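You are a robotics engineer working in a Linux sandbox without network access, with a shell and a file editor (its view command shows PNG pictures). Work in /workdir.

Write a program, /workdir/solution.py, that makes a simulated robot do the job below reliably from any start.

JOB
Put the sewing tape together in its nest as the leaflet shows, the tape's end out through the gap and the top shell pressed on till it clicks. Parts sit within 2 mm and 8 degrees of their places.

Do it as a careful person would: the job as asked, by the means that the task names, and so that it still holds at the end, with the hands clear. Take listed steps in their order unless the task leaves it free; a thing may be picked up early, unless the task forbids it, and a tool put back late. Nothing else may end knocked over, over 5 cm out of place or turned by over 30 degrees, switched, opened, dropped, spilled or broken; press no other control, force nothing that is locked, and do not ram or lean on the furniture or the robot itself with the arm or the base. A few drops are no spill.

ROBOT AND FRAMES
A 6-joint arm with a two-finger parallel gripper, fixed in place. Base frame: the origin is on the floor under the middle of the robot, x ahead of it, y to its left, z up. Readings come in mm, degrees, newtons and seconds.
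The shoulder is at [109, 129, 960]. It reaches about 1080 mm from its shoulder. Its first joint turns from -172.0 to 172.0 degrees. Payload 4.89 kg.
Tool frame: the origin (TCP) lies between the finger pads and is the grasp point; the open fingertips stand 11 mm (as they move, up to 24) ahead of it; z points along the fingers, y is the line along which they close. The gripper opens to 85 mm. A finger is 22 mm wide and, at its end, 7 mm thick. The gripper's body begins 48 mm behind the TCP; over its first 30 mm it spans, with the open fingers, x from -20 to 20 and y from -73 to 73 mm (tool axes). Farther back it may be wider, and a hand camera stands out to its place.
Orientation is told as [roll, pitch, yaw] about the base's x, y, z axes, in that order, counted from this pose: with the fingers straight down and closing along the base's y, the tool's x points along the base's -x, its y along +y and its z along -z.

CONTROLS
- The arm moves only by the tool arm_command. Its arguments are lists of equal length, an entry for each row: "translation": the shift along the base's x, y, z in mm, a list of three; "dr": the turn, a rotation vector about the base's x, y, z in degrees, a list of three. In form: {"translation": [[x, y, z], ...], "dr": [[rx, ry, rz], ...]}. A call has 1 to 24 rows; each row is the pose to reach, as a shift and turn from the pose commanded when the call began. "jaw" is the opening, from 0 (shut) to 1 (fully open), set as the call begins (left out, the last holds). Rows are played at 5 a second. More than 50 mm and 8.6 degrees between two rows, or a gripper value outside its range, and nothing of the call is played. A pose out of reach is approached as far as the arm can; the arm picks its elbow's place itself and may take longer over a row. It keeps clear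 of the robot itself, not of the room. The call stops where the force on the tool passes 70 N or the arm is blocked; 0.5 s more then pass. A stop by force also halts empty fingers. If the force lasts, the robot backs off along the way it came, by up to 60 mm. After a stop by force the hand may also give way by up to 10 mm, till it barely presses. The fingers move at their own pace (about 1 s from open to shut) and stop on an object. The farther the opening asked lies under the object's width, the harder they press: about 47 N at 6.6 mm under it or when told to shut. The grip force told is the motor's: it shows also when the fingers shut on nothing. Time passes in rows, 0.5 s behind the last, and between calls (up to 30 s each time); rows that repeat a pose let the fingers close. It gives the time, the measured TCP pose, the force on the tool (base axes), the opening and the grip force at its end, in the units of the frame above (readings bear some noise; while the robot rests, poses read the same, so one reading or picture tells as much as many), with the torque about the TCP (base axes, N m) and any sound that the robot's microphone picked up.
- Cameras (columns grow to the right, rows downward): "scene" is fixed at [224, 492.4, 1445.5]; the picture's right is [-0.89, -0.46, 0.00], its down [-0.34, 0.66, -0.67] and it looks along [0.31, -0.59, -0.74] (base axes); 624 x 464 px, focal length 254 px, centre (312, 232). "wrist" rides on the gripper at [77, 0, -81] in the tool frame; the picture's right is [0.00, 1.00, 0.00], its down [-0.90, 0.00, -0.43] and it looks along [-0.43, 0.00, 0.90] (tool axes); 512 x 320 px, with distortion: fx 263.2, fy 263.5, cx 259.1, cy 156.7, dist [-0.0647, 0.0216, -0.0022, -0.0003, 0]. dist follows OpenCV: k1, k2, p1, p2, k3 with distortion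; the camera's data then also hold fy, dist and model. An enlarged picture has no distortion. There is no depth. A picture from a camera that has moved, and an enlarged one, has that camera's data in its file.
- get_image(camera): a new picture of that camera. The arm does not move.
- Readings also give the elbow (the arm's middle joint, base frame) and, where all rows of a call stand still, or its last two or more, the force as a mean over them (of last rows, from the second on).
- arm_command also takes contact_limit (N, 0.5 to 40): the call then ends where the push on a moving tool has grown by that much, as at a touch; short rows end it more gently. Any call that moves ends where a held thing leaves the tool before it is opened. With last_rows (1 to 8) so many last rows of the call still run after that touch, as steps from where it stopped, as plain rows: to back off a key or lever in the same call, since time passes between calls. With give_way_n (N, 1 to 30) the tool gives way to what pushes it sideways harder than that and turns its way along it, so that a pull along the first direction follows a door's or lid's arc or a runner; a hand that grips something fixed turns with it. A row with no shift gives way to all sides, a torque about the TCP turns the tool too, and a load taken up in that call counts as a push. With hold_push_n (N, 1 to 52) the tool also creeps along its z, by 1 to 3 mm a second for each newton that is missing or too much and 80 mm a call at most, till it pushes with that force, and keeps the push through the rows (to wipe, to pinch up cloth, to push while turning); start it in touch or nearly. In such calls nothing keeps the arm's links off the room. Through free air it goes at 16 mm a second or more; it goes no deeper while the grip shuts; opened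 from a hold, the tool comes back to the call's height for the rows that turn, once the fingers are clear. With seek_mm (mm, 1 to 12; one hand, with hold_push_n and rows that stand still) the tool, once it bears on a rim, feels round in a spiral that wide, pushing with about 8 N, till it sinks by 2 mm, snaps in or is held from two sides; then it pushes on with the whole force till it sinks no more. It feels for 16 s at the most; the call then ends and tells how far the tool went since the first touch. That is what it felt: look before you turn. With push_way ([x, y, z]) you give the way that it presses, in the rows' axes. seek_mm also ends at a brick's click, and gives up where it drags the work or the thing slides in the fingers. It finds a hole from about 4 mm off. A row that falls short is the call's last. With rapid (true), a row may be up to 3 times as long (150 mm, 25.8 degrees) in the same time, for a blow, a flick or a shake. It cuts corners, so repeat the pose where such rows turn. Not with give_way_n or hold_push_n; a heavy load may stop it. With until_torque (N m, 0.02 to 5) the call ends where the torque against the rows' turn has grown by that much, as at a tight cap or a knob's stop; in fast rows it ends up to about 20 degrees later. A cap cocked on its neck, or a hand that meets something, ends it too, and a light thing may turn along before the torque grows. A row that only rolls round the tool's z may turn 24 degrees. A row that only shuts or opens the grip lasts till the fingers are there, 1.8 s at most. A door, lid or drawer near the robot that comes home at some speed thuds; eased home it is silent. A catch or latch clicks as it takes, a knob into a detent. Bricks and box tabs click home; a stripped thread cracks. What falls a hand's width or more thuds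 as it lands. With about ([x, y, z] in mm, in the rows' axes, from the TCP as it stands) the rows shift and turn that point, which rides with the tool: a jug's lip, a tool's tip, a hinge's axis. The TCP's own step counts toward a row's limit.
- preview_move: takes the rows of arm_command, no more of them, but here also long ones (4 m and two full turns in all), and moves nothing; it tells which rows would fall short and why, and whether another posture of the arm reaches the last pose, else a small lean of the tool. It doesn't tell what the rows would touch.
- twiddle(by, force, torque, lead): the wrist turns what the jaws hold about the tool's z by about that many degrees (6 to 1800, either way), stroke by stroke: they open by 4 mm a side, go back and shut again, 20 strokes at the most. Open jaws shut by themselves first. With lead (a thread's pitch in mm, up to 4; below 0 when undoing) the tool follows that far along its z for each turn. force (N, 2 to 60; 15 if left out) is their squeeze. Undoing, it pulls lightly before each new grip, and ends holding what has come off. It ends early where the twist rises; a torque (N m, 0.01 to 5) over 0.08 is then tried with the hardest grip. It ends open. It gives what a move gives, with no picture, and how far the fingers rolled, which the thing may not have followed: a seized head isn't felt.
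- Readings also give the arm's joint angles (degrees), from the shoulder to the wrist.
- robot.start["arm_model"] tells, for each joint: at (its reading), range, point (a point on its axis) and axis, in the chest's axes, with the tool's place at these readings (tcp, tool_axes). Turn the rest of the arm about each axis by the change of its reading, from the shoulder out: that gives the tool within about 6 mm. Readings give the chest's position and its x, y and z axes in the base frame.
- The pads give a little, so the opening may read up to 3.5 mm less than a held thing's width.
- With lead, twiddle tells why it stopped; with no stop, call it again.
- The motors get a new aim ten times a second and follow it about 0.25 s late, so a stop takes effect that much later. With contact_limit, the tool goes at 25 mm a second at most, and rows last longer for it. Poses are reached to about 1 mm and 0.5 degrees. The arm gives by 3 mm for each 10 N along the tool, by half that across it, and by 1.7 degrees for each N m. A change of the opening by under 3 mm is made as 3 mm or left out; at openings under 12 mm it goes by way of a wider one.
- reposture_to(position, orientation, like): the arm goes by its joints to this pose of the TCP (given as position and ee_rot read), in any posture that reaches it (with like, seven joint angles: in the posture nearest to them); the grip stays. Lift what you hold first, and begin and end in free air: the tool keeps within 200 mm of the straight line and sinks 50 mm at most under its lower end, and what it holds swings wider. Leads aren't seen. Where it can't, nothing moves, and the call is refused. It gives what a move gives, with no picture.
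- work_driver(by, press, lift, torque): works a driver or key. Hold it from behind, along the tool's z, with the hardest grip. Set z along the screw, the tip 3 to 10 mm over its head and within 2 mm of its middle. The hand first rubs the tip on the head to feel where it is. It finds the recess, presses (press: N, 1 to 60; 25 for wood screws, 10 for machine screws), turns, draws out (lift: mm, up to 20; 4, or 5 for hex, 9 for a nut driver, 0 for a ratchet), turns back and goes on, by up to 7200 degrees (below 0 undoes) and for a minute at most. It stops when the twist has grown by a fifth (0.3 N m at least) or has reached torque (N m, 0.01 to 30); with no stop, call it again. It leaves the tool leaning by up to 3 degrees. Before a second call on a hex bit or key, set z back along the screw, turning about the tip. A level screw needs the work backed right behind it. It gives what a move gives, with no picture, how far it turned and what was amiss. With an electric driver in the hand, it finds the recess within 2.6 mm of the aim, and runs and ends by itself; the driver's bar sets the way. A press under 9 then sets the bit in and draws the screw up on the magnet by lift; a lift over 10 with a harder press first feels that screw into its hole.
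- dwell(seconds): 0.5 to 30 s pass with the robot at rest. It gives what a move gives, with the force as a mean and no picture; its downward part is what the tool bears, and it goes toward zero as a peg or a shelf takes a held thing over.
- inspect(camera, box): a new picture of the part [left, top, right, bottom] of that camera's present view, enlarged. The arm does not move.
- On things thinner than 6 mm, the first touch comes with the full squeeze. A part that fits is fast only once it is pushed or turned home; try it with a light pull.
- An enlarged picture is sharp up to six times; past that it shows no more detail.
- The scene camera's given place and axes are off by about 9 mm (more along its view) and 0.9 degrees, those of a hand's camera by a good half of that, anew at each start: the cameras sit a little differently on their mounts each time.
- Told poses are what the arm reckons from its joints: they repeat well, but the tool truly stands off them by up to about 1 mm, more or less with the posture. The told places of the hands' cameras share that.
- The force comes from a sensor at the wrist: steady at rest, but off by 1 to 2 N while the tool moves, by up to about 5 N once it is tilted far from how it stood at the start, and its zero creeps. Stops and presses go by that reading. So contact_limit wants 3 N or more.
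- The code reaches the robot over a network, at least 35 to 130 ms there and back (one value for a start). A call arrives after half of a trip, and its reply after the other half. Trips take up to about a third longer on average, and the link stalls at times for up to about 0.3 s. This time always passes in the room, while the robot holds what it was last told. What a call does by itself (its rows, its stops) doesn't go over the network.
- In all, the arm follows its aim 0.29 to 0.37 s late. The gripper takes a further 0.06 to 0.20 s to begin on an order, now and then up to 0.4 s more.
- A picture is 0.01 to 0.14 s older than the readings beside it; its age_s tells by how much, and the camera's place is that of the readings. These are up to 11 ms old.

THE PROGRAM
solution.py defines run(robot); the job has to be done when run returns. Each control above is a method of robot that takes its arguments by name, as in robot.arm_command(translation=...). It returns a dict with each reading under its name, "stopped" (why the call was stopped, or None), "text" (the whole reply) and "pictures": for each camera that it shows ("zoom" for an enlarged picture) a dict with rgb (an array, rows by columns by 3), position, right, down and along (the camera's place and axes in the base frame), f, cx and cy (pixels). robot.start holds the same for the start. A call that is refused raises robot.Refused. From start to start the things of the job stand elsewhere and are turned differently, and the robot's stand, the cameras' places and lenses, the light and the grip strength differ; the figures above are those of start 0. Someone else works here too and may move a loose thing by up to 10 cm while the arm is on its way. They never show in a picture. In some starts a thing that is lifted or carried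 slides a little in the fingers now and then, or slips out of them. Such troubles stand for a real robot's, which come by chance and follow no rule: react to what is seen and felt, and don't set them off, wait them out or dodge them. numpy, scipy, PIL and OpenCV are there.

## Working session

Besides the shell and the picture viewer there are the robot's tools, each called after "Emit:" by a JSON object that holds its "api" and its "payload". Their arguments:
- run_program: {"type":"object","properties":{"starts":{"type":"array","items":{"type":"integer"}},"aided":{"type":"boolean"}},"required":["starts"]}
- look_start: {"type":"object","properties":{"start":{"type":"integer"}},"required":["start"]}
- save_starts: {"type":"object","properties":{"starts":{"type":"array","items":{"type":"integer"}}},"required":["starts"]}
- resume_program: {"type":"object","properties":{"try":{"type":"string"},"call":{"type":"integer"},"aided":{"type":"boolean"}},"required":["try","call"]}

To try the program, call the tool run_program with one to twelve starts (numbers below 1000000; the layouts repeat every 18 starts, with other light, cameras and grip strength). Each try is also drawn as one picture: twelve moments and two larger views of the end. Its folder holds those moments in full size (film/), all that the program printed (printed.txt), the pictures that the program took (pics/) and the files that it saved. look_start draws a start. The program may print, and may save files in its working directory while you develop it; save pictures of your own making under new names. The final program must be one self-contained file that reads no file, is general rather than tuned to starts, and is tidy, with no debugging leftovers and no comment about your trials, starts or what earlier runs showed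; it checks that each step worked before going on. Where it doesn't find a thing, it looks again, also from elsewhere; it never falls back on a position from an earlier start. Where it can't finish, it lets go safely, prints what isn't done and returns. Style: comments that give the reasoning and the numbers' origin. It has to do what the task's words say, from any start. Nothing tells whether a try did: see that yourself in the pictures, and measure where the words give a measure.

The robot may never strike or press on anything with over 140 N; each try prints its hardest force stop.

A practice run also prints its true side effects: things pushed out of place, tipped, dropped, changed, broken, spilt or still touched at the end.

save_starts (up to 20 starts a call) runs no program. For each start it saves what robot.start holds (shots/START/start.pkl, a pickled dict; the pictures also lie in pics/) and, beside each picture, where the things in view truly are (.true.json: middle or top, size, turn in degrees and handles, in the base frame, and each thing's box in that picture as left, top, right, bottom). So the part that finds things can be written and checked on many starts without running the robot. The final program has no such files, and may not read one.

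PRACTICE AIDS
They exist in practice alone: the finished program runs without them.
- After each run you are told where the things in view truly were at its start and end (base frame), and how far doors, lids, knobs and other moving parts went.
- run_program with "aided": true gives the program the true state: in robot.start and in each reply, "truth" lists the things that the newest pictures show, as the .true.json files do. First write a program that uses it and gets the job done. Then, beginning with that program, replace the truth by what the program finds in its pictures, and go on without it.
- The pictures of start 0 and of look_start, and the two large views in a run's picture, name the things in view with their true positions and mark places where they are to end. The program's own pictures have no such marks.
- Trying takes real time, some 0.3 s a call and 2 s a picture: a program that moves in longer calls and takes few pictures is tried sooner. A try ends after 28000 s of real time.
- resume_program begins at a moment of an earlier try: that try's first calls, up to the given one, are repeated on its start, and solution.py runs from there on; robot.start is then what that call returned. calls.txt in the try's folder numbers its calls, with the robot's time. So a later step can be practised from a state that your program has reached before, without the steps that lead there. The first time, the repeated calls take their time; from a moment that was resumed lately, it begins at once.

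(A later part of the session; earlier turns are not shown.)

```bash
cd /workdir && cat src/e_survey.py src/f_eye.py src/g_bench.py src/h_finder.py
```

```text
# ---------------------------------------------------------------- finding things on the bench

MAP_STEP = 2.0
MAP_XS, MAP_YS = np.arange(200, 1300, MAP_STEP), np.arange(-350, 750, MAP_STEP)


def bench_map(views, height):
    """The views joined to one picture from above, taken as lying at this height.
    Returns the points that it shows and their colours."""
    points = grid(MAP_XS, MAP_YS, height)
    colours = np.full(points.shape, np.nan, np.float32)
    best = np.full(points.shape[:2], np.inf)
    for view in views:
        seen = view.colours(points)
        off_centre = np.abs(view.project(points) * 2 / view.mask.shape[::-1] - 1).max(-1)
        better = (off_centre < best) & np.isfinite(seen[..., 0])
        colours[better], best[better] = seen[better], off_centre[better]
    return points, colours + 8


def find_leaflet(views, height):
    """The leaflet's frame: in the middle of its lower edge, y up its face. That edge
    is the only step from the bench to white paper that is 420 mm long."""
    points, colours = bench_map(views, height)
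    light = np.log(colours.sum(-1))
    usual, half = np.nanmedian(light), LEAFLET_WIDTH / 2 / MAP_STEP
    along = np.abs(np.arange(-half - 20, half + 21))
    kernel = np.where(along <= half, 1, -1)[None] / (2 * half)
    middle, offsets = points.mean((0, 1)), level_shifts(600, MAP_STEP).reshape(601, 601, 3)
    best, leaflet = 0.3, None
    for yaw in range(0, 360, 2):
        turned = transform(pose(middle) @ spin(yaw), offsets)
        image = sample(light, (turned - points[0, 0])[..., :2] / MAP_STEP)
        paper, ground = np.roll(image, -2, 0), np.roll(image, 2, 0)
        steps = np.tanh(np.nan_to_num(np.minimum(paper - ground, paper - usual)).clip(0) / 0.3)
        scores = smooth(cv2.filter2D(cv2.dilate(steps, np.ones((3, 1))), -1, kernel), 1.5)
        if scores.max() > best:
            best = scores.max()
            leaflet = pose(turned.reshape(-1, 3)[scores.argmax()]) @ spin(yaw) @ pose(turn=(LEAFLET_SLOPE, 0, 0))
    return leaflet


def find_nest(views, height):
    """The nest's pose, from its four dark blue arcs, or None."""
    kernels = {}
    for yaw in range(0, 360, 5):
        cells = np.round(transform(spin(yaw), NEST_ARC_TOPS) / MAP_STEP).astype(int) + 20
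        kernel = np.zeros((41, 41), np.float32)
        kernel[cells[:, 1], cells[:, 0]] = 1
        kernels[yaw] = kernel / kernel.sum() - 1 / kernel.size
    best, nest, wider = 0.35, None, np.ones((9, 9))
    for view in views:
        points, colours = bench_map([view], height + PLATE_HEIGHT + 3)
        x, y, width, length = cv2.boundingRect(np.isfinite(colours[..., 0]).astype(np.uint8))
        if min(width, length) < 41:
            continue
        points, colours = points[y:y + length, x:x + width], colours[y:y + length, x:x + width]
        red, _, blue = np.moveaxis(np.log(np.nan_to_num(colours, nan=100)), -1, 0)
        arcs = np.tanh(np.minimum(cv2.morphologyEx(blue - red, cv2.MORPH_TOPHAT, wider),
                                  cv2.morphologyEx(red, cv2.MORPH_BLACKHAT, wider)) / 0.3)
        for yaw, kernel in kernels.items():
            scores = cv2.filter2D(arcs, -1, kernel)
            if scores.max() > best:
                best, nest = scores.max(), pose(points.reshape(-1, 3)[scores.argmax()] - 3 * UP) @ spin(yaw)
    return nest


def find_wood(views, height, nest):
    """Points on the tops of the wooden things. The one next to the nest is the board
    with the ring's peg, 12 mm thick; others are racks with tools up to 125 mm high."""
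    points, colours = bench_map(views, height + PLATE_HEIGHT / 2)
    red, green, blue = np.moveaxis(colours / np.nanmedian(colours, (0, 1)), -1, 0)
    wood = ((red > 1.5 * blue) & (green > 1.25 * blue)).astype(np.uint8)
    contours, _ = cv2.findContours(cv2.morphologyEx(wood, cv2.MORPH_OPEN, np.ones((5, 5))),
                                   cv2.RETR_EXTERNAL, cv2.CHAIN_APPROX_SIMPLE)
    patches = []
    for hull in map(cv2.convexHull, contours):
        if cv2.contourArea(hull) * MAP_STEP ** 2 > 1500:
            inside = cv2.fillConvexPoly(np.zeros_like(wood), hull, 1) > 0
            patches.append(points[::2, ::2][inside[::2, ::2]] * (1, 1, 0))
    patches.sort(key=lambda patch: np.hypot(*(patch.mean(0) - nest[:3, 3])[:2]))
    return np.vstack([np.zeros((0, 3))] + [patch + UP * (height + (125 if rank else PLATE_HEIGHT))
                                           for rank, patch in enumerate(patches)])


def sightings(views, part, height):
    """Places where the views show something like a part, as (score, position, line of
    sight). Each view is searched in cells within which the part's outline looks alike."""
    step = float(np.clip(part.radius / 8, 0.7, 2.0))
    shifts, outline = level_shifts(32, step), part.outline.thinned(3)
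    side = int(np.sqrt(len(shifts)))
    centres = grid(MAP_XS[::30], MAP_YS[::30], height).reshape(-1, 3)
    found = []
    for view in views:
        size = np.array(view.mask.shape[::-1])
        cells = centres[(np.abs(view.project(centres) - size / 2) < size / 2 + 40).all(1)]
        scores = scorer(view, outline, cells.mean(0), step)
        for centre in cells:
            table = scores(pose(centre), shifts).reshape(side, side)
            peaks = np.flatnonzero((table == cv2.dilate(table, np.ones((7, 7)))) & (table > 0.12))
            found += [(table.flat[peak], centre + shifts[peak], view.sight(centre + shifts[peak]))
                      for peak in peaks]
    return found


# ---------------------------------------------------------------- the hand camera

class Eye:
    """The hand camera. error is its true pose in the frame that is told of it."""

    def __init__(self, robot, arm):
        self.robot, self.arm = robot, arm
        self.lens = robot.start['pictures']['wrist']
        self.mounts = [inverse(arm.tool) @ camera_frame(self.lens)]
        self.error = np.eye(4)
        self.doubt = 7.0    # how far the fingers may be from where a picture should show them

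    @property
    def mount(self):
        """The camera's true pose in the tool frame; readings are averaged."""
        last = self.mounts[-1]
        changes = [inverse(last) @ m for m in self.mounts[1:] or self.mounts]
        mean = pose(np.mean([c[:3, 3] for c in changes], 0),
                    np.mean([rotation_vector(c) for c in changes], 0))
        return last @ mean @ self.error

    def zoom(self, point, size):
        """An enlarged view, about size mm high, round a point."""
        arm, lens = self.arm, self.lens
        arm.rest()
        x, y, depth = transform(inverse(arm.tool @ self.mount), point)
        radius2 = (x * x + y * y) / depth ** 2
        focal = lens['f'] * (1 + lens['dist'][0] * radius2 + lens['dist'][1] * radius2 ** 2)
        full = np.array(lens['rgb'].shape[1::-1]) / 2
        # Past six times an enlargement shows nothing more.
        half = full * np.clip(size / 2 * focal / depth / full[1], 1 / 6, 1)
        middle = np.clip(np.array([x, y]) / depth * focal + (lens['cx'], lens['cy']), half, 2 * full - half)
        box = [int(round(edge)) for edge in np.r_[middle - half, middle + half]]
        picture = self.robot.inspect(camera='wrist', box=box)['pictures']['zoom']
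        self.mounts.append(inverse(arm.tool) @ camera_frame(picture))
        view = View(picture, self.error)
        fingers = hand_boxes(arm.gap)[:6] + np.array([[-self.doubt], [self.doubt]])
        for corners in transform(arm.tool, box_corners(fingers)):
            view.hide(corners)
        return view

    def in_hand(self, point, size):
        """A view for measuring from the tool, free of the noise in the readings."""
        view = self.zoom(point, size)
        view.camera = self.arm.tool @ self.mount
        return view

    def pose_for(self, point, yaw, lean, distance, ray=11.5):
        """The tool pose at which the camera sees the point from this distance, on
        a ray that is ray degrees off the tool's z: above the fingers in the picture."""
        tool = tool_pose(yaw, lean)
        sight = self.mount[:3, 3] + distance * transform(pitch(-ray), UP)
        return shifted(tool, point - transform(tool, sight))

    def calibrate(self, views, frames, top):
        """Find the camera's error and the nest's pose from views at several yaws.
        Turning shows the camera's level offset; the plate's height (top), which
        was felt, gives the rest. Returns the nest's pose and the misfit in mm."""
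        edges = [find_edges(v, NEST_OUTLINE, f, 0.6) for v, f in zip(views, frames)]
        start = pose(np.r_[frames[-1][:2, 3], top]) @ spin(heading(frames[-1][:3, 0]))

        def nest(x):
            return shifted(start @ spin(x[8]), (x[6], x[7], 0))

        def errors(x):
            error = pose(x[:3], x[3:6])
            return np.concatenate([misfit(v, e, nest(x), v.told @ error) for v, e in zip(views, edges)]) - x[9]

        # The mount is known to be off by about 5 mm and half a degree.
        x = least_squares(lambda x: np.r_[errors(x), x[:3] / 25, x[3:6] / 2.5], np.zeros(10),
                          loss='soft_l1', f_scale=0.3).x
        self.error, self.doubt = pose(x[:3], x[3:6]), 0.7
        return nest(x), float(np.median(np.abs(errors(x))))


# ---------------------------------------------------------------- getting about on the bench

def clearance(tool, gap, obstacles):
    """The least distance from the hand to points on the tops of other things.
    Points under the hand's lowest corner are passed over."""
    boxes = hand_boxes(gap)
    lowest = transform(tool, box_corners(boxes))[..., 2].min()
    points = transform(inverse(tool), obstacles[obstacles[:, 2] > lowest - 0.2])
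    points = points[(np.abs(points[:, :2]) < 125).all(1)][:, None]
    outside = np.maximum(np.maximum(boxes[:, 0] - points, points - boxes[:, 1]), 0)
    return float(np.sqrt((outside ** 2).sum(2).min(initial=1e4)))


class Bench:
    """What is known of the bench: where things are and what is in the way."""

    def __init__(self):
        self.height = 730.0     # a usual bench; it is measured at the nest
        self.nest = None
        self.leaflet = np.zeros((0, 3))     # points on its face
        self.wood = np.zeros((0, 3))
        self.places = {}        # the last known pose of each part
        self.seated = []

    def surface(self, without=None):
        points = [self.leaflet, self.wood]
        points += [transform(frame, part.surface()) for part, frame in self.places.items() if part is not without]
        return np.vstack(points + ([] if self.nest is None else [transform(self.nest, NEST_SURFACE)]))

    def tall_things(self):
        return np.vstack([self.leaflet, self.wood[self.wood[:, 2] > self.height + 2 * PLATE_HEIGHT]])

    def stack_top(self):
        """The height of the highest point that a part has to pass on its way in."""
        return self.nest[2, 3] + max([3.9] + [part.seat + part.height for part in self.seated])

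    def safe_height(self):
        """The height that clears all low things; before the survey, the leaflet too."""
        if self.nest is None:
            return self.height + 280
        tops = [transform(frame, part.surface())[:, 2].max() for part, frame in self.places.items()]
        return max([self.height + 30, self.stack_top()] + tops) + 8

    def loose(self):
        return [part for part in self.places if part not in self.seated]


class Traveller:
    """Takes the hand, and what it holds, from place to place."""

    def __init__(self, robot):
        self.arm = Arm(robot)
        self.eye = Eye(robot, self.arm)
        self.bench = Bench()
        self.held = None        # the part in the hand
        self.hold = None        # its pose in the tool frame

    def lowest(self, tool):
        """The height of the lowest point of the hand and of what it holds."""
        points = box_corners(hand_boxes(self.arm.gap)).reshape(-1, 3)
        if self.held:
            points = np.vstack([points, transform(self.hold, self.held.surface())])
        return transform(tool, points)[:, 2].min()

    def turn_to(self, tool):
        """By how many degrees the hand has to turn to reach this pose."""
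        return np.linalg.norm(yaw_and_lean(tool) - yaw_and_lean(self.arm.tool))

    def check_grip(self, stopped=None):
        """Fingers that have lost their part reach the opening asked and stop pressing."""
        if self.held and (self.arm.squeeze < 3 or 'left the tool' in (stopped or '')):
            part, self.held = self.held, None
            self.bench.places[part] = pose(np.r_[(self.arm.tool @ self.hold)[:2, 3], self.bench.height])
            raise Trouble(f'the {part.name} slipped out of the fingers')

    def check(self, stopped):
        self.check_grip(stopped)
        if stopped:
            raise Trouble(f'the arm stopped: {stopped}')

    def travel(self, goal):
        """Go up, across at a height that clears the bench's things, and down."""
        def raised(tool):
            return shifted(tool, UP * max(0.0, height - self.lowest(tool)))

        obstacles = self.bench.tall_things()
        for height in self.bench.safe_height() + np.arange(0, 300, 25):
            start, end = raised(self.arm.aim), raised(goal)
            across = [raised(tool) for tool in path(start, end, 16 if self.held else 35)]
            if all(clearance(tool, self.arm.gap, obstacles) > 8 for tool in across):
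                break
        self.check(self.arm.play(path(self.arm.aim, start, 15) + across + path(end, goal, 15) + [goal]))

    def lower(self, depth, limit=TOUCH, step=1.0):
        """Go straight down by depth or until the force has grown by limit; tells which."""
        stopped = self.arm.feel(-UP * depth, limit, step)
        self.check_grip(stopped)
        return bool(stopped)

    def aim_camera(self, point, distance, yaws=None, ray=11.5, lean=11.5):
        """Bring the camera before a point, as near to the wished distance and lean as
        reach and room allow. Where lean and ray are equal, it looks straight down."""
        now = yaw_and_lean(self.arm.tool)[0]
        yaws = now + np.arange(-180, 180, 15) if yaws is None else yaws
        options = [(abs(yaw - now) / 200 + abs(other - lean) / 8 + extra / 30, yaw, other, distance + extra)
                   for yaw in yaws for other in (11.5, 0, 22, -12, 33, -24, 44) for extra in (0, 35, 80, 160)]
        obstacles = self.bench.surface()
        for _, *option in sorted(options):
            tool = self.eye.pose_for(point, *option, ray)
            if (reachable(tool) and self.lowest(tool) > self.bench.height + 35
                    and clearance(tool, self.arm.gap, obstacles) > 12):
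                return self.travel(tool)
        raise Trouble('there is no place to look from')

    def look(self, point, size, distance=150.0, **wishes):
        self.aim_camera(point, distance, **wishes)
        return self.eye.zoom(point, size)

    def feel_height(self, tool, gap, expected, doubt):
        """The height at which the fingertips, set to this opening over a level place
        (the tool's yaw and x, y), first touch something."""
        arm = self.arm
        if abs(arm.gap - gap) > 2:
            self.check(arm.shift(UP * max(0.0, expected + doubt + 12 - self.lowest(arm.aim))))
            arm.grip(gap)
        start = shifted(tool, UP * (expected + doubt + fingertip(gap) - tool[2, 3]))
        if apart(start, arm.aim) < 20 and self.turn_to(start) < 20:
            self.check(arm.move(start))
        else:
            self.travel(start)
        self.lower(2 * doubt, step=min(doubt / 8, 2.0))
        return arm.tool[2, 3] - fingertip(arm.gap)


# ---------------------------------------------------------------- finding the nest and the parts

class Finder(Traveller):
    """Surveys the bench, calibrates the camera and measures where the parts are."""

    def __init__(self, robot):
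        super().__init__(robot)
        self.overview = []      # the views of the latest survey

    def survey(self, y, distance):
        """Picture a strip of the bench in rows, each of three enlarged views side by side.
        The camera is on the far side of the hand, as far round as the last joint goes:
        that way the arm holds it straight over most of the bench."""
        size, views = 0.49 * distance, []
        for x in np.arange(430, 1140, 0.73 * size):
            point = np.array([x, y, self.bench.height])
            try:
                self.aim_camera(point, distance, [148 + heading((640, y))])
            except Trouble:
                continue
            views += [self.eye.zoom(point + side * 0.95 * size * self.arm.tool[:3, 1], size)
                      for side in (-1, 0, 1)]
        return views

    def without_leaflet(self, views):
        """The leaflet shows the nest and the parts too, so it is left out."""
        views = [view.copy() for view in views]
        for view in views:
            view.hide(self.bench.leaflet)
        return views

    def learn_leaflet(self):
        """Find the leaflet in the survey, with the camera as it is now known."""
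        for view in self.overview:
            view.camera = view.told @ self.eye.error
        face = find_leaflet(self.overview, self.bench.height)
        if face is not None:
            self.bench.leaflet = transform(face, slab(LEAFLET_WIDTH + 20, LEAFLET_LENGTH, 0, 10)
                                           + (0, LEAFLET_LENGTH / 2, 0))
        return self.without_leaflet(self.overview)

    def explore(self):
        """Survey the bench from high above, find the nest and calibrate on it."""
        bench = self.bench
        for y in (200, 0, 400, 200):
            self.overview += self.survey(y, 390)
            views = self.learn_leaflet()
            bench.nest = find_nest(views, bench.height)
            if bench.nest is None:
                continue
            bench.wood = find_wood(views, bench.height, bench.nest)
            try:
                self.calibrate()
            except Trouble as trouble:
                print(f'{trouble}; looking for the nest again')
                continue
            bench.wood = find_wood(self.learn_leaflet(), bench.height, bench.nest)
            return
        raise GiveUp('the nest was not found')

    def calibrate(self):
        """Measure the camera's error and the nest's pose from four sides."""
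        bench, views, frames = self.bench, [], []
        # Half of the views are from above, half are aslant like those of a held part.
        above, aslant = dict(distance=200.0), dict(distance=160.0, ray=32, lean=0)
        for yaw, wishes in ((140, aslant), (80, dict(distance=260.0)), (-40, aslant), (-100, above),
                            (-130, aslant), (0, above), (50, aslant), (150, above)):
            view = self.look(bench.nest[:3, 3], 110, yaws=yaw + np.array([0, -15, 15, -30, 30]), **wishes)
            frame, match = recognise([view], NEST_OUTLINE, [bench.nest], 24, (-12, 0, 12), (1, 1, 5))
            if match > 0.6:
                views.append(view)
                frames.append(frame)
            if len(views) == 4:
                break
        else:
            raise Trouble('the nest does not show')
        bench.nest, _ = self.eye.calibrate(views, frames, np.mean([f[2, 3] for f in frames]))
        top = self.feel_plate()
        bench.nest, miss = self.eye.calibrate(views, frames, top)
        if miss > 0.4:
            raise Trouble('the views of the nest do not agree')
        bench.height = top - PLATE_HEIGHT

    def feel_plate(self):
        """The height of the nest's plate. A part may lie on it, so it is felt in several
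        places until the two lowest agree."""
        heights = []
        for x, y in ((10, 0), (-12, 0), (0, 42), (0, -42), (38, 0)):
            place = tool_pose(heading(self.bench.nest[:3, 1]), 0, transform(self.bench.nest, (x, y, 0)))
            heights = sorted(heights + [self.feel_height(place, 0, self.bench.nest[2, 3], 24)])
            self.arm.shift(UP * 24)
            if len(heights) > 1 and heights[1] - heights[0] < 1.0:
                return np.mean(heights[:2])
        raise Trouble('the nest\'s plate was not felt')
```

```bash
cd /workdir && cat dev/hook.py dev/load.py dev/probe15.py; echo ------; cat /tmp/w/rk2.py
```

```text
# ======== development hook ========
import pickle, time, traceback
np.set_printoptions(precision=2, suppress=True, linewidth=200)
TN={'lower shell':'lower tape shell','spring drum':'spring drum','spool':'tape spool','brake ring':'brake ring','button spring':'button spring','rewind button':'rewind button','top shell':'top tape shell'}
SPY=[None]
def log(*a): open('log.txt','a').write(' '.join(str(round(x,2) if isinstance(x,float) else x) for x in a)+'\n')
class Spy:
    def __init__(s,r):
        s.r=r; s.start=r.start; s.Refused=r.Refused; s.T={}; s.n=0; s.cnt=0; s.upd(r.start); SPY[0]=s
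    def upd(s,o):
        for t in o.get('truth',[]): s.T[t['name']]=t
    def __getattr__(s,k):
        f=getattr(s.r,k)
        def g(**kw):
            o=f(**kw); s.upd(o); s.n+=1
            if 'position' in o and k!='dwell' and k!='inspect':
                extra={a:(round(b,3) if isinstance(b,float) else b) for a,b in kw.items() if a not in('translation','dr')}
                log(f"      {s.n} t={o['time']} rows={len(kw.get('dr',[]))} {extra or ''} -> {o['position']} {o['ee_rot']} F={o['ft_force']} gap={o['finger_gap']} g={o['finger_force']} {(o['stopped'] or '')[:50]} {o.get('heard','')}")
            return o
        return g
def vdict(view):
    d=dict(view.__dict__); d['rgb']=d['rgb'].astype('u1'); d['mask']=d['mask'].astype('f2'); return d
def fs(F): return '%s yaw %.1f slant %.1f'%(F[:3,3],heading(F[:3,0]),slant(F))
def note(tag,views,part,frame,share):
    s=SPY[0]; s.cnt+=1; t=s.T.get(TN.get(part.name)) if part else None
    log(f'[{s.n}] #{s.cnt} {tag} {part.name if part else ""}',fs(frame),'match %.2f'%share,('| true',t['centre'],t.get('foot_top_z'),t['yaw'],t['tilt']) if t else '')
    pickle.dump(dict(view=vdict(views[-1]),views=[vdict(v) for v in views[:-1]],tag=tag,part=part and part.name,frame=frame,share=share,truth=t),open(f'n{s.cnt:03d}.pkl','wb'))
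def _byo(outline):
    return next((p for p in STEPS if p.outline is outline),None)
_fit=fit
def fit(views,outline,frame,*a,**k):
    F,sh=_fit(views,outline,frame,*a,**k)
    import sys; who=sys._getframe(1).f_code.co_name
    if who!='recognise': note(who,views,_byo(outline),F,sh)
    return F,sh
_rec=recognise
def recognise(views,outline,frames,*a,**k):
    F,sh=_rec(views,outline,frames,*a,**k); note('rec%d'%len(frames),views,_byo(outline),F,sh); return F,sh
def trace(cls,*names):
    for name in names:
        if not hasattr(cls,name): continue
        def mk(f,name):
            def g(self,*a,**k):
                log(f'[{SPY[0].n}] > {name}',*[x.name for x in a if isinstance(x,Part)])
                try: r=f(self,*a,**k)
                except Trouble as e: log(f'[{SPY[0].n}] ! {name}: {e}'); raise
                if isinstance(r,(float,bool)): log(f'[{SPY[0].n}] < {name}',r)
                return r
            return g
        setattr(cls,name,mk(getattr(cls,name),name))
def save_state(job):
    s=SPY[0]; b=dict(job.bench.__dict__); b['seated']=[p.name for p in b['seated']]; b['places']={p.name:f for p,f in b['places'].items()}
    j={k:v for k,v in job.__dict__.items() if k not in('arm','eye','bench','held','overview')}
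    pickle.dump(dict(bench=b,eye={k:v for k,v in job.eye.__dict__.items() if k not in('robot','arm')},job=j,held=job.held and job.held.name,aim=job.arm.aim,T=s.T,n=s.n,cnt=s.cnt),open(f'state_{s.n}.pkl','wb')); log('   state',s.n)
def load_state(robot,f,cls):
    import os
    d=pickle.load(open(f,'rb')); P={p.name:p for p in STEPS}; robot=Spy(robot)
    job=cls.__new__(cls); job.arm=Arm(robot); job.eye=Eye.__new__(Eye); job.eye.__dict__.update(d['eye'],robot=robot,arm=job.arm)
    job.bench=Bench(); job.bench.__dict__.update(d['bench']); job.bench.seated=[P[n] for n in d['bench']['seated']]; job.bench.places={P[n]:f for n,f in d['bench']['places'].items()}
    job.__dict__.update(d['job']); job.held=P.get(d['held']); job.arm.aim=d['aim']; robot.T=d['T']; robot.n=d['n']; robot.cnt=d['cnt']; job.overview=[]
    sv=os.path.dirname(f)+'/sv.pkl'
    if os.path.exists(sv):
        for x in pickle.load(open(sv,'rb'))['views']:
            v=View.__new__(View); v.__dict__.update(x); v.rgb=v.rgb.astype('f4'); v.mask=v.mask.astype('f4'); job.overview.append(v)
    return job
def save_survey(job): pickle.dump(dict(views=[vdict(v) for v in job.overview],T=SPY[0].T,nest=job.bench.nest,height=job.bench.height,wood=job.bench.wood,leaflet=job.bench.leaflet),open('sv.pkl','wb'))
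import pickle,glob,sys,numpy as np,cv2
src=''.join(open(f).read() for f in sorted(glob.glob('/workdir/src/[a-z]_*.py')))
exec(compile(src,'src','exec'),globals())
np.set_printoptions(precision=2,suppress=True,linewidth=200)
PARTS={p.name:p for p in STEPS}
def mkview(d,margin=0.7):
    v=View.__new__(View); v.__dict__.update(d); v.rgb=v.rgb.astype('f4')
    if 'mask' not in d:
        v.mask=np.zeros(v.rgb.shape[:2],'f4')
        for c in list(transform(v.tool,box_corners(hand_boxes(v.gap)[:6]+np.array([[-margin],[margin]]))))+d.get('hidden',[]): v.hide(c)
    v.mask=v.mask.astype('f4')
    return v
def load(f):
    d=pickle.load(open(f,'rb')); return mkview(d['view']),d
def overlay(v,outline,frame,img=None,k=2,gain=1.0):
    im=(v.rgb*gain if img is None else np.repeat(((img-np.nanpercentile(img,1))/(np.nanpercentile(img,99)-np.nanpercentile(img,1))*255)[...,None],3,2)).clip(0,255).astype('u1')
    im=cv2.resize(im,None,fx=k,fy=k,interpolation=cv2.INTER_CUBIC)
    if outline is not None:
        pts,_=visible_edge(v,outline,frame); P=transform(frame,pts)
        for u in v.project(P[v.shows(P)]): cv2.circle(im,tuple(np.round(u*k+(k-1)/2).astype(int)),1,(255,255,0),-1)
    return im
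def crop(v,part,F,n=200,h=None,draw=True):
    h=(h or part.span/2)*v.scale(F[:3,3]); k=n/(2*h); u=v.project(part.middle(F))
    im=overlay(v,part.outline if draw else None,F,k=k)
    return cv2.getRectSubPix(im,(n,n),tuple(map(float,u*k)))
def tile(ims,cols):
    ims=list(ims)
    while len(ims)%cols: ims.append(ims[0]*0)
    return np.vstack([np.hstack(ims[i:i+cols]) for i in range(0,len(ims),cols)])
def label(im,t): im=np.ascontiguousarray(im); cv2.putText(im,t,(2,12),0,.4,(0,255,255),1); return im
def save(name,im): cv2.imwrite(name,im[...,::-1])
def survey(s):
    d=pickle.load(open(glob.glob(f'/workdir/runs/03[12]_start{s}/sv.pkl')[0],'rb')); return [mkview(x,7) for x in d['views']],d['T']
import json
TN={'lower shell':'lower tape shell','spring drum':'spring drum','spool':'tape spool','brake ring':'brake ring','button spring':'button spring','rewind button':'rewind button','top shell':'top tape shell'}
def truth(s):
    s%=18; T={}
    for f in glob.glob(f'/workdir/runs/00[56]_start{s}/truth.pkl'):
        d=pickle.load(open(f,'rb'))
        for k in d:
            t=d[k] if isinstance(d,dict) else k; T.setdefault(t['name'],t)
    for f in glob.glob(f'/workdir/shots/{s}/pics/*.true.json'):
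        for t in json.load(open(f))['things']: T[t['name']]=t
    T.update(survey(s+18)[1]); return T
def survey2(f):
    d=pickle.load(open(f,'rb')); vs=[mkview(x) for x in d['views']]
    for v in vs: v.hide(d['leaflet'])
    return vs,d
def run(robot):
    robot=Spy(robot); job=Finder(robot); b=job.bench
    trace(Finder,'feel_height','calibrate','survey')
    job.explore(); save_survey(job); save_state(job)
    print('nest',fs(b.nest),job.eye.error[:3,3])
    for p in STEPS:
        t=robot.T.get(TN[p.name])
        if not t: print('no truth',p.name); continue
        F=pose(np.r_[np.array(t['centre'][:2])+np.random.uniform(-6,6,2),b.height])
        v=job.look(p.middle(F),p.span+30)
        recognise([v],p.outline,[F],18,(0,12,24),(.3,.3,0))
------
exec(open('/workdir/dev/load.py').read())
hole=rim('bright',[(3.75,.4),(3.75,6.4)],True)
S2=Part('s2',hole,SPRING.tiers,8,(1,),16,(0,6))
ims=[]
for f in sys.argv[1:]:
    vs,d=survey2(f+'/sv.pkl'); T=d['T']; out=[]
    for p in STEPS+(S2,):
        t=T.get(TN.get(p.name,'button spring')); c=sorted(sightings(vs,p,736),key=lambda e:-e[0]); keep=[]
        for sc,pos,_ in c[:400]:
            if all(np.hypot(*(pos-q)[:2])>12 for _,q in keep): keep.append((sc,pos))
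        c=keep; r=[i for i,(sc,q) in enumerate(c) if np.hypot(*(q[:2]-t['centre'][:2]))<16]
        if not r: out.append(f"{p.name[-6:]}:MISS"); continue
        i=r[0]; other=[sc for k,(sc,q) in enumerate(c) if k not in r]
        out.append(f"{p.name[-6:]}:{i} {c[i][0]:.2f}/{other[0] if other else 0:.2f}")
    print(f[-7:],' | '.join(out),flush=True)
```

```bash
cd /workdir && ls src_old; cat /tmp/w/old_job.py; echo; echo ------; cat dev/probe10.py dev/probe12.py dev/probe13.py
```

```text
a_geometry.py
b_things.py
c_arm.py
d_vision.py
e_eye.py
f_bench.py
g_job.py


# ---------------------------------------------------------------- the job

CARRY_HEIGHT = 48.0     # over the bench; the open assembly, the tallest thing passed, is 40 high


class Job:
    def __init__(self, robot):
        self.robot = robot
        self.arm = Arm(robot)
        self.eye = Eye(robot, self.arm)
        self.bench = Bench()
        self.held = None        # the part in the hand
        self.hold = None        # its pose in the tool frame

    # ------------------------------------------------------------ getting about

    def lowest(self, tool):
        """The height of the lowest point of the fingers and of what they hold."""
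        points = box_corners(hand_boxes(self.arm.gap)).reshape(-1, 3)
        if self.held:
            points = np.vstack([points, transform(self.hold, self.held.surface()),
                                transform(self.hold, disc(self.held.radius, 0))])
        return transform(tool, points)[:, 2].min()

    def travel(self, goal):
        """Go up, across at a height that clears the bench's things, and down."""
        def raised(tool, height):
            return shifted(tool, UP * max(0.0, self.bench.height + height - self.lowest(tool)))

        obstacles = self.bench.leaflet_surface()
        for height in CARRY_HEIGHT + np.arange(0, 300, 25):
            start, end = raised(self.arm.aim, height), raised(goal, height)
            across = [raised(tool, height) for tool in path(start, end, 16 if self.held else 35)]
            if all(clearance(tool, self.arm.gap, obstacles) > 8 for tool in across):
                break
        poses = path(self.arm.aim, start, 15) + across + path(end, goal, 15) + [goal]
        self.check(self.arm.play(poses))

    def check(self, stopped):
        if stopped:
            raise Trouble(f'the arm stopped: {stopped}')

    def look(self, point, size, distance=150.0, yaw=None, ray=11.5, wish=11.5):
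        """A close view of a point, with the tool's lean as near to the wish as reach
        and room allow. Where lean and ray are equal, the view is from straight above."""
        yaw = yaw_and_lean(self.arm.tool)[0] if yaw is None else yaw
        options = [(abs(turn) / 90 + abs(lean - wish) / 8 + extra / 30, yaw + turn, lean, distance + extra)
                   for turn in range(-180, 180, 15) for lean in (11.5, 0, 22, -12, 33, -24, 44)
                   for extra in (0, 35, 80, 160)]
        obstacles = self.bench.surface()
        for _, *option in sorted(options):
            tool = self.eye.pose_for(point, *option, ray)
            if (reachable(tool) and self.lowest(tool) > self.bench.height + 35
                    and clearance(tool, self.arm.gap, obstacles) > 12):
                self.travel(tool)
                return self.eye.zoom(point, size)
        raise Trouble('there is no place to look from')

    def lower(self, depth, limit=TOUCH, step=1.0):
        """Go straight down by depth or until the force has grown by limit."""
        return self.arm.feel(-UP * depth, limit, step)

    # ------------------------------------------------------------ the nest

    def see_nest(self, view):
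        frame, _ = search(view, NEST_OUTLINE, 'dark', self.bench.nest, level_shifts(24, 1.0), 1.2)
        frame, share = fit([view], NEST_OUTLINE, 'dark', frame, (3, 3, 10, 1, 1, 5))
        if share < 0.5:
            raise Trouble('the nest does not show')
        return frame

    def calibrate(self):
        bench, views, frames = self.bench, [], []
        middle = bench.nest[:3, 3]
        # Half of the views are from above, half are aslant like those of a held part.
        for yaw, distance, ray, lean in ((-100, 185, 11.5, 11.5), (-40, 160, 32, 0),
                                         (80, 260, 11.5, 11.5), (140, 160, 32, 0)):
            views.append(self.look(middle, 105, distance, yaw, ray, lean))
            frames.append(self.see_nest(views[-1]))
        bench.nest, _ = self.eye.calibrate(views, frames, np.mean([f[2, 3] for f in frames]))
        # Feel the plate's height with the fingertips, between the arcs.
        self.arm.grip(14)
        self.travel(tool_pose(90, 0, bench.nest[:3, 3] + UP * (fingertip(14) + 22)))
        if not self.lower(44, 3, 2.0):
            raise Trouble('the nest was not felt')
        self.arm.shift(UP * 2.5)
        self.lower(6, 3, 0.5)
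        top = self.arm.tool[2, 3] - fingertip(self.arm.gap)
        self.arm.shift(UP * 20)
        bench.nest, miss = self.eye.calibrate(views, frames, top)
        if miss > 0.4:
            raise Trouble('the views of the nest do not agree')
        bench.height = top - NEST_PLATE[2]
        bench.axis = bench.nest

    # ------------------------------------------------------------ picking

    def grasps(self, part, frame):
        """Ways to hold a part that stands upright, as (cost, yaw, tool pose about the
        part's foot). The tool leans only for reach, and is set off along its pads
        only for room. A leaning pad takes the part just inside its lowest corner."""
        tip = fingertip(part.width)
        for lean in (0, 10, 18, 26, 32, 38, -10, -18):
            if lean:
                inset = min(1.3 / np.tan(np.radians(abs(lean))), 6.0)
                corner = transform(tool_pose(0, lean), (-np.sign(lean) * 11, 0, tip))
                places = [(abs(lean) / 3 + 8, (-np.sign(lean) * inset, 0, part.tips - 0.2) - corner)]
            else:
                offsets = (0, 4, -4, 7.5, -7.5) if part.radius < 12 else (0,)
                places = [(abs(x) / 2, (x, 0, part.tips + tip)) for x in offsets]
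            for cost, position in places:
                yield cost, tool_pose(0, lean, position)

    def seats(self, part):
        turns = (0,) if part.keyed else range(0, 360, 10)
        return [shifted(self.bench.axis @ spin(turn), UP * part.seat) for turn in turns]

    def room(self, tool, part, obstacles, slack=6):
        """The fingers' least distance to other things, open or shut."""
        if not (reachable(tool) and reachable(shifted(tool, UP * 45))):
            return -1.0
        return min(clearance(tool, gap, obstacles) for gap in (part.width, part.width + slack))

    def plan_grasp(self, part, frame):
        """The tool pose to take a part with, so that it can also be seated."""
        obstacles = self.bench.surface(without=part)
        yaw = yaw_and_lean(self.arm.tool)[0]
        base = pose(frame[:3, 3]) @ spin(heading(frame[:3, 0]))
        near = obstacles[np.hypot(*(obstacles - base[:3, 3]).T[:2]) < 260]
        best, best_cost = None, np.inf
        for cost, grasp in sorted(self.grasps(part, frame), key=lambda g: g[0]):
            for turn in range(0, 360, 5):
                if cost >= best_cost:
                    break
                hold = spin(turn) @ grasp
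                tool = base @ hold
                room = self.room(tool, part, near)
                if room > 0.7 and part.keyed:
                    room = min(room, self.room(self.seats(part)[0] @ hold, part, obstacles, 3.5))
                if room > 0.7:
                    total = cost + 12 / min(room, 12) + abs(yaw_and_lean(tool)[0] - yaw) / 200
                    if total < best_cost:
                        best, best_cost = tool, total
        if best is None:
            raise Trouble(f'there is no room to grip the {part.name}')
        return best

    def middle(self, part, frame):
        return transform(frame, UP * part.height / 2)

    def view_size(self, part):
        return 2 * (np.hypot(*part.surface().T[:2]).max() + 7)

    def sight(self, part, guess):
        """Look at a part from above; returns the view and the part's pose in it."""
        view = self.look(self.middle(part, guess), self.view_size(part) + 8)
        step = min(part.radius / 12, 1.0)
        frame, _ = search(view, part.outline, part.colour, guess, level_shifts(10, step), step)
        frame, share = fit([view], part.outline, part.colour, frame, (2, 2, 4, 0.3, 0.3, 0))
        self.note('sight', part, frame, share, view)
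        if share < 0.4:
            raise Trouble(f'the {part.name} is not where it was')
        if part.keyed:
            frame = key_angle(view, part, frame)
            if frame is None:
                raise Trouble(f'the mark on the {part.name} does not show')
        return view, frame

    def second_sight(self, part, first, frame):
        """Look again from where the tool is now. The first view fixes a ray on which
        the part lies; this one tells where along it, and that it is still there."""
        view = self.eye.zoom(self.middle(part, frame), self.view_size(part) + 8)
        ray = frame[:3, 3] - first.camera[:3, 3]
        shifts = np.arange(-16, 16, 0.4)[:, None] * ray / np.linalg.norm(ray)
        frame, _ = search(view, part.outline, part.colour, frame, shifts, 0.4)
        frame, share = fit([first, view], part.outline, part.colour, frame, (2, 2, 3, 1, 1, 0))
        self.note('second', part, frame, share, view)
        if share < 0.35:
            raise Trouble(f'the {part.name} has moved')
        return frame

    def pick(self, part):
        arm = self.arm
        arm.grip(part.width + 6)
        first, frame = self.sight(part, self.bench.parts[part.name])
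        self.travel(shifted(self.plan_grasp(part, frame), UP * (part.height + 22)))
        frame = self.bench.parts[part.name] = self.second_sight(part, first, frame)
        tool = self.plan_grasp(part, frame)
        above = shifted(tool, UP * (part.height - part.tips + 5))
        if np.linalg.norm(yaw_and_lean(tool) - yaw_and_lean(arm.tool)) > 10:
            self.travel(above)
        arm.move(above)
        self.lower(arm.tool[2, 3] - tool[2, 3], step=2.0)
        if arm.tool[2, 3] > tool[2, 3] + 1.0:
            arm.shift(UP * 25)
            raise Trouble(f'the fingers met something beside the {part.name}')
        hold = inverse(arm.tool) @ frame
        hold[1, 3] = 0
        arm.grip(part.width - 4)
        self.say('gripped', arm.gap, arm.squeeze, arm.force)
        if not part.width - 3.7 < arm.gap < part.width + 1.5:
            arm.grip(part.width + 6)
            raise Trouble(f'the fingers did not close on the {part.name}')
        self.held, self.hold = part, hold
        del self.bench.parts[part.name]
        self.check(arm.shift(UP * 25, 3.0))
        self.say('lifted', arm.gap, arm.squeeze, arm.force)
        self.see_hold(True)

    def see_hold(self, update=False):
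        """Measure how the part lies in the hand."""
        part, tool = self.held, self.arm.tool
        frame = tool @ self.hold
        view = self.eye.in_hand(self.middle(part, frame), self.view_size(part))
        frame = view.tool @ self.hold
        seen, _ = search(view, part.outline, part.colour, frame, np.arange(-4, 4.1, 0.25)[:, None] * view.tool[:3, 0], 0.3)
        seen, share = fit([view], part.outline, part.colour, seen, (2, 0.3, 0.2, 0.3, 0.5, 0), view.tool[:3, :3])
        self.note('hold', part, seen, share, view)
        change = inverse(view.tool) @ seen
        self.say('hold change', change[:3, 3] - self.hold[:3, 3], rotation_vector(change @ inverse(self.hold)))
        if update and share > 0.5:
            self.hold = change

    # ------------------------------------------------------------ placing

    def plan_seat(self, part):
        obstacles = self.bench.surface()
        yaw = yaw_and_lean(self.arm.tool)[0]
        options = []
        for seat in self.seats(part):
            tool = seat @ inverse(self.hold)
            room = self.room(tool, part, obstacles, 3.5)
            if room > 0.3:
                options.append((12 / min(room, 12) + abs(yaw_and_lean(tool)[0] - yaw) / 200, len(options), tool))
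        if not options:
            raise Trouble(f'the {part.name} cannot be seated as it is held')
        return min(options)[2]

    def seat(self, part):
        arm, bench = self.arm, self.bench
        tool = self.plan_seat(part)
        entry = bench.stack_top() - (bench.nest[2, 3] + part.seat) + 2.5
        self.travel(shifted(tool, UP * (entry + 8)))
        self.see_hold()
        view = self.eye.in_hand(bench.nest[:3, 3], 100)
        view.hidden.append(transform(view.tool @ self.hold, part.hull(1.0)))
        seen, share = fit([view], NEST_OUTLINE, 'dark', bench.nest, (1, 1, 0.05, 0.02, 0.02, 0.1))
        self.say('nest from here', seen[:3, 3] - bench.nest[:3, 3], share)
        if part is not LOWER:
            seen, share = fit([view], LOWER.outline, 'red', bench.axis, (1, 1, 0.05, 0.02, 0.02, 0))
            self.note('axis', LOWER, seen, share, view)
            self.say('axis from here', seen[:3, 3] - bench.axis[:3, 3], share)
        arm.move(shifted(tool, UP * entry))
        self.say('above', arm.tool[:3, 3] - tool[:3, 3])
        stopped = self.lower(arm.tool[2, 3] - tool[2, 3] + 2)
        self.say('seated', arm.tool[:3, 3] - tool[:3, 3], arm.force, bool(stopped))
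        if part in (SPRING, BUTTON):
            self.see_hold()
        for _ in range(4):
            if arm.force[2] > 5:
                break
            arm.play([shifted(arm.tool, -UP * 1.0)] * 4)
            self.say('push', arm.tool[:3, 3] - tool[:3, 3], arm.force)
        if part is TOP:
            for _ in range(12):
                arm.play([shifted(arm.tool, -UP * 1.5)] * 4)
                self.say('press', arm.tool[:3, 3] - tool[:3, 3], arm.force, arm.reply['text'].split('chest axes')[-1][54:])
                if arm.force[2] > 45:
                    break
            arm.shift(UP * arm.force[2] * 0.28)
        self.see_hold()
        arm.grip(part.width + 3.5)
        self.held = None
        arm.shift(UP * 25, 5.0)
        bench.parts[part.name] = tool @ self.hold
        bench.seated.append(part)
        view, frame = self.sight(part, bench.parts[part.name])
        self.say('placed', (inverse(bench.nest) @ frame)[:3, 3], rotation_vector(inverse(bench.nest) @ frame))
        if part is LOWER:
            bench.axis = shifted(bench.nest, (frame[:3, 3] - bench.nest[:3, 3]) * (1, 1, 0))

    def note(self, *_):
        pass

    def say(self, *_):
        pass

------
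def run(robot):
    robot=Spy(robot)
    job=load_state(robot,CFG); arm=job.arm; b=job.bench
    F=b.parts[BUTTON.name]
    def tr(tag):
        v=job.eye.in_hand(np.r_[arm.tool[:2,3],745],80); t=robot.T['top tape shell']; u=robot.T['rewind button']; print(tag,arm.tool[:3,3]-c,arm.force,arm.gap,t['centre'],t['tilt'],t['foot_top_z'],u['centre'],u['tilt'],u['yaw'],'r %.1f'%np.hypot(*(np.array(t['centre'])-u['centre'])[:2])); return v
    c=arm.tool[:3,3].copy()
    arm.shift(UP*5); arm.grip(4.5); arm.move(tool_pose(90,-4,c+(0,0,5))); job.lower(8); c=arm.tool[:3,3].copy()
    def push(goal):
        for k in range(30):
            fy=-arm.force[1]
            dz=np.clip((arm.force[2]-(5+0.35*abs(fy)))*.25,-2,2)
            s=arm.nudge((0,np.clip((goal-fy)*.25,-3,2),dz))
            if s: print(s)
            if abs(-arm.force[1]-goal)<2.5 or arm.tool[1,3]>c[1]+26: break
    for cyc in range(3):
        push(30); tr('half'); push(62); job.note('max',BUTTON,F,0,tr('max'))
        if arm.tool[1,3]>c[1]+25: break
        for a in (6,-12,6):
            arm.move(arm.aim@pose(turn=(0,0,a)),1.0); push(60); tr('twist')
        push(5); tr('low')
        if arm.tool[1,3]>c[1]+22: break
    arm.shift((0,-2,25)); job.note('low',BUTTON,F,0,tr('end'))
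def run(robot):
    robot=Spy(robot)
    job=load_state(robot,CFG); arm=job.arm; b=job.bench
    F=b.parts[BUTTON.name]; T=b.parts[TOP.name]; h=heading(F[:3,3]-T[:3,3]); r=apart(F,T)
    def tr(tag):
        v=job.eye.in_hand(np.r_[arm.tool[:2,3],755],80); t=robot.T['top tape shell']; u=robot.T['rewind button']; print(tag,arm.tool[:3,3]-c,arm.force,t['centre'],t['tilt'],t['foot_top_z'],u['centre'],u['tilt'],u['yaw'],'r %.1f'%np.hypot(*(np.array(t['centre'])-u['centre'])[:2])); return v
    arm.grip(62)
    c=T[:3,3]+(.5,0,0); c[2]=736.0+fingertip(54)
    job.travel(tool_pose(h,0,c+UP*25)); job.lower(25); arm.grip(50)
    z=arm.aim[2,3]; arm.shift(UP*35,5)
    goal=tool_pose(90,0,(b.nest[0,3],b.nest[1,3],z+35))
    arm.move(goal,10); job.lower(24); print(arm.tool[2,3]-z-12); arm.grip(60); arm.shift(UP*30); job.note('at',BUTTON,F,0,tr('at'))
    arm.grip(0); c=b.nest[:3,3]+(0,r-7-11-1.5,16+fingertip(0)+2)
    arm.move(tool_pose(90,LEAN,c+UP*6)); job.lower(12); arm.nudge(-UP*2); save_state(job)
    c=arm.tool[:3,3].copy()
    def push(goal):
        for k in range(30):
            fy=-arm.force[1]
            dz=np.clip((arm.force[2]-(3+0.55*abs(fy)))*.25,-2,2)
            s=arm.nudge((0,np.clip((goal-fy)*.25,-3,2),dz))
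            if s: print(s)
            if abs(-arm.force[1]-goal)<2.5 or arm.tool[1,3]>c[1]+20: break
    for cyc in range(3):
        push(30); tr('half'); push(54); job.note('max',BUTTON,F,0,tr('max'))
        if arm.tool[1,3]>c[1]+20: break
        push(5); tr('low')
    arm.shift((0,-2,25)); job.note('low',BUTTON,F,0,tr('end'))
LEAN=-6
def run(robot):
    robot=Spy(robot)
    job=load_state(robot,CFG); arm=job.arm; b=job.bench; arm.aim=arm.tool
    F=b.parts[BUTTON.name]
    def tr(tag):
        v=job.eye.in_hand(np.r_[arm.tool[:2,3],745],80); t=robot.T['top tape shell']; u=robot.T['rewind button']; r=np.hypot(*(np.array(t['centre'])-u['centre'])[:2]); print(tag,arm.tool[:3,3],arm.force,arm.gap,t['centre'],t['tilt'],u['centre'],u['tilt'],u['yaw'],'r %.1f'%r); return r,v
    def turn(v,shift=(0,0,0)):
        p=transform(arm.aim,(0,0,fingertip(14)-1))
        arm.play(path(arm.aim,pose(p+shift,v)@shifted(arm.aim,-p),2,2.0))
    arm.grip(22)
    for k in range(6):
        r,v=tr('s'); job.note('s',BUTTON,F,0,v)
        if r>37: break
        u=robot.T['rewind button']
        c=np.r_[u['centre'][:2],746.3+fingertip(14)]
        arm.move(tool_pose(90,0,c+UP*12)); job.lower(12); arm.grip(0); tr('grip')
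        arm.feel((0,12,0),4); 
        turn((12,0,0),(0,2,1)); tr('far down')
        turn((0,0,20)); turn((0,0,-40)); turn((0,0,20)); tr('twist')
        turn((-12,0,0),(0,-2,-1))
        arm.grip(22); arm.shift(UP*12)
```

View /workdir/start0/pics/000_scene.png

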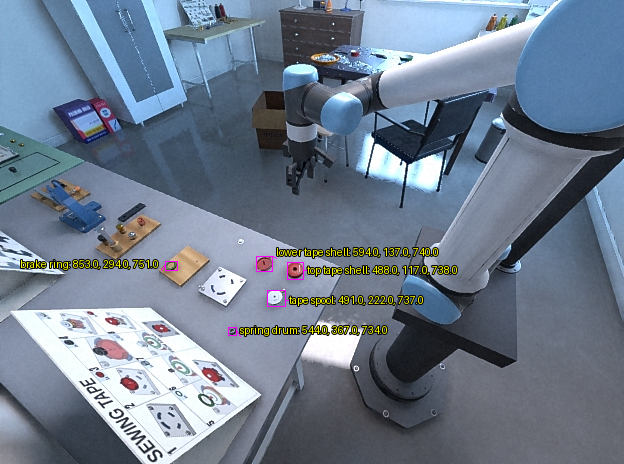

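```bash
cd /workdir && ls runs | tr '\n' ' '; ls runs/035_start20 runs/034_start41; ls pics | head; cat runs/035_start20/printed.txt | head -30; tail -30 runs/035_start20/log.txt | cut -c1-220; nproc; free -m
```

```text
002_start0 003_start0 004_start0 005_start0 005_start1 005_start2 005_start3 005_start4 005_start5 005_start6 005_start7 005_start8 006_start10 006_start11 006_start12 006_start13 006_start14 006_start15 006_start16 006_start17 006_start4 006_start7 006_start9 007_start0 008_start7 009_start1 010_start1 011_start1 012_start1 013_start1 013_start14 013_start16 013_start17 014_start14 015_start17 016_start17 017_start13 017_start3 017_start7 017_start9 018_start13 019_start7 020_start13 021_start13 022_start13 023_start13 024_start13 025_start13 026_start13 027_start13 028_start13 029_start13 030_start13 031_start18 031_start19 031_start20 031_start21 031_start22 031_start23 031_start24 031_start25 031_start26 032_start27 032_start28 032_start29 032_start30 032_start31 032_start32 032_start33 032_start34 032_start35 033_start18 033_start29 034_start36 034_start37 034_start38 034_start39 034_start40 034_start41 034_start42 034_start43 034_start44 035_start20 035_start21 035_start22 035_start25 035_start27 035_start29 035_start30 035_start31 runs/034_start41:
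calls.txt
film.png
log.txt
n001.pkl
n002.pkl
n003.pkl
n004.pkl
n005.pkl
n006.pkl
n007.pkl
n008.pkl
n009.pkl
n010.pkl
n011.pkl
printed.txt
solution.py
state_63.pkl
sv.pkl

runs/035_start20:
calls.txt
film.png
log.txt
n001.pkl
n002.pkl
n003.pkl
n004.pkl
n005.pkl
n006.pkl
n007.pkl
n008.pkl
n009.pkl
n010.pkl
n011.pkl
printed.txt
solution.py
state_63.pkl
sv.pkl
a.png
b.png
leaf.png
o0.png
o1.png
o10.png
o11.png
o12.png
o13.png
o14.png
nest [759.49 170.29 741.18] yaw -89.8 slant 0.0 [ 1.    0.24 -2.12]
[52] #3 rec1  [760.03 169.79 738.92] yaw -89.5 slant 0.2 match 0.96 
      53 t=60.9 rows=11  -> [779.1, 116.6, 846.3] [-0.2, 11.6, -70.0] F=[0.0, 0.5, 0.1] gap=85.2 g=0.1  
[55] #4 rec1  [758.82 170.   738.74] yaw -89.4 slant 0.1 match 0.94 
[55] > feel_height
      56 t=63.2 rows=2  -> [779.1, 116.7, 846.3] [-0.1, 11.6, -70.0] F=[0.1, 0.7, -0.1] gap=85.2 g=0.0  
      57 t=67.3 rows=9 {'jaw': 0.0} -> [779.1, 116.7, 846.3] [-0.1, 11.6, -70.0] F=[0.2, 0.1, -0.1] gap=0.0 g=29.8  
      58 t=70.4 rows=12  -> [759.2, 160.3, 787.7] [0.1, 0.0, 0.2] F=[0.6, 0.8, 0.8] gap=0.0 g=29.6  
      59 t=73.8 rows=24 {'contact_limit': 3.5} -> [759.1, 160.4, 765.3] [0.1, 0.0, 0.2] F=[0.1, 0.1, 1.2] gap=0.0 g=30.2 stopped in row 14: the force on the tool changed b 
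[59] < feel_height 741.13
      60 t=74.9 rows=2  -> [759.3, 160.3, 789.3] [0.1, 0.0, 0.2] F=[0.4, -0.1, -0.1] gap=0.0 g=29.6  
[60] > feel_height
      61 t=76.4 rows=4  -> [759.5, 182.7, 787.0] [0.1, 0.0, 0.2] F=[-0.2, 0.3, 0.4] gap=0.0 g=29.5  
      62 t=79.8 rows=24 {'contact_limit': 3.5} -> [759.3, 182.3, 765.4] [0.1, 0.0, 0.2] F=[0.2, 0.1, 1.3] gap=0.0 g=29.5 stopped in row 14: the force on the tool changed b 
[62] < feel_height 741.23
      63 t=80.8 rows=2  -> [759.1, 182.3, 789.4] [0.1, 0.0, 0.2] F=[0.1, 0.6, -0.5] gap=0.0 g=29.8  
   state 63
      64 t=88.3 rows=9  -> [823.0, 13.7, 791.4] [0.0, 11.6, 0.1] F=[-0.5, 0.7, 0.1] gap=0.0 g=30.3  
[66] #5 rec1 lower shell [757.54  12.92 729.08] yaw -0.0 slant 0.0 match 0.89 ('| true', [758.0, 9.0, 740.0], [730.0, 751.0], 180.0, 0)
      67 t=92.4 rows=11  -> [829.3, 259.1, 820.7] [-0.1, 11.5, 0.2] F=[-0.3, -0.2, -0.8] gap=0.0 g=29.8  
[69] #6 rec1 spring drum [766.3  256.95 729.81] yaw 0.0 slant 0.0 match 1.00 ('| true', [767.0, 257.0, 734.0], [730.0, 738.0], 31.0, 0)
      70 t=96.1 rows=9  -> [657.9, 226.2, 823.1] [-0.1, 11.5, 0.1] F=[0.3, 0.5, -0.3] gap=0.0 g=29.3  
[72] #7 rec1 spool [604.58 226.13 729.35] yaw -0.0 slant 0.2 match 0.96 ('| true', [598.0, 229.0, 737.0], [730.0, 744.0], -109.0, 0)
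      73 t=100.6 rows=13  -> [923.6, 189.5, 817.8] [0.1, 11.6, -75.0] F=[-0.2, 0.5, 0.5] gap=0.0 g=29.2  
[75] #8 rec1 brake ring [905.5  253.66 748.92] yaw 0.0 slant 0.2 match 0.85 ('| true', [906.0, 253.0, 751.0], [749.0, 753.0], 11.0, 0)
      76 t=104.3 rows=9  -> [870.7, 22.0, 819.9] [0.1, 11.6, -74.9] F=[-0.4, 0.8, 0.2] gap=0.0 g=29.4  
[78] #9 rec1 button spring [861.73  76.95 731.06] yaw -180.0 slant 0.3 match 0.85 ('| true', [862.0, 77.0, 733.0], [730.0, 737.0], -163.0, 0)
      79 t=108.5 rows=11  -> [1004.6, 115.9, 820.5] [-0.2, 11.6, -135.0] F=[0.1, -0.2, 0.9] gap=0.0 g=29.9  
[81] #10 rec1 rewind button [1051.76  158.95  729.05] yaw 0.0 slant 0.1 match 0.94 ('| true', [1052.0, 158.0, 735.0], [730.0, 739.0], 137.0, 0)
      82 t=113.8 rows=17  -> [552.8, 48.2, 824.7] [0.0, 11.5, -135.0] F=[0.5, 0.6, 0.4] gap=0.0 g=30.2  
[84] #11 rec1 top shell [589.92  85.63 728.89] yaw -0.0 slant 0.3 match 0.99 ('| true', [590.0, 86.0, 738.0], [730.0, 746.0], 176.0, 0)
2
               total        used        free      shared  buff/cache   available
Mem:            3984         296        3773          13          78        3688
Swap:              0           0           0
```

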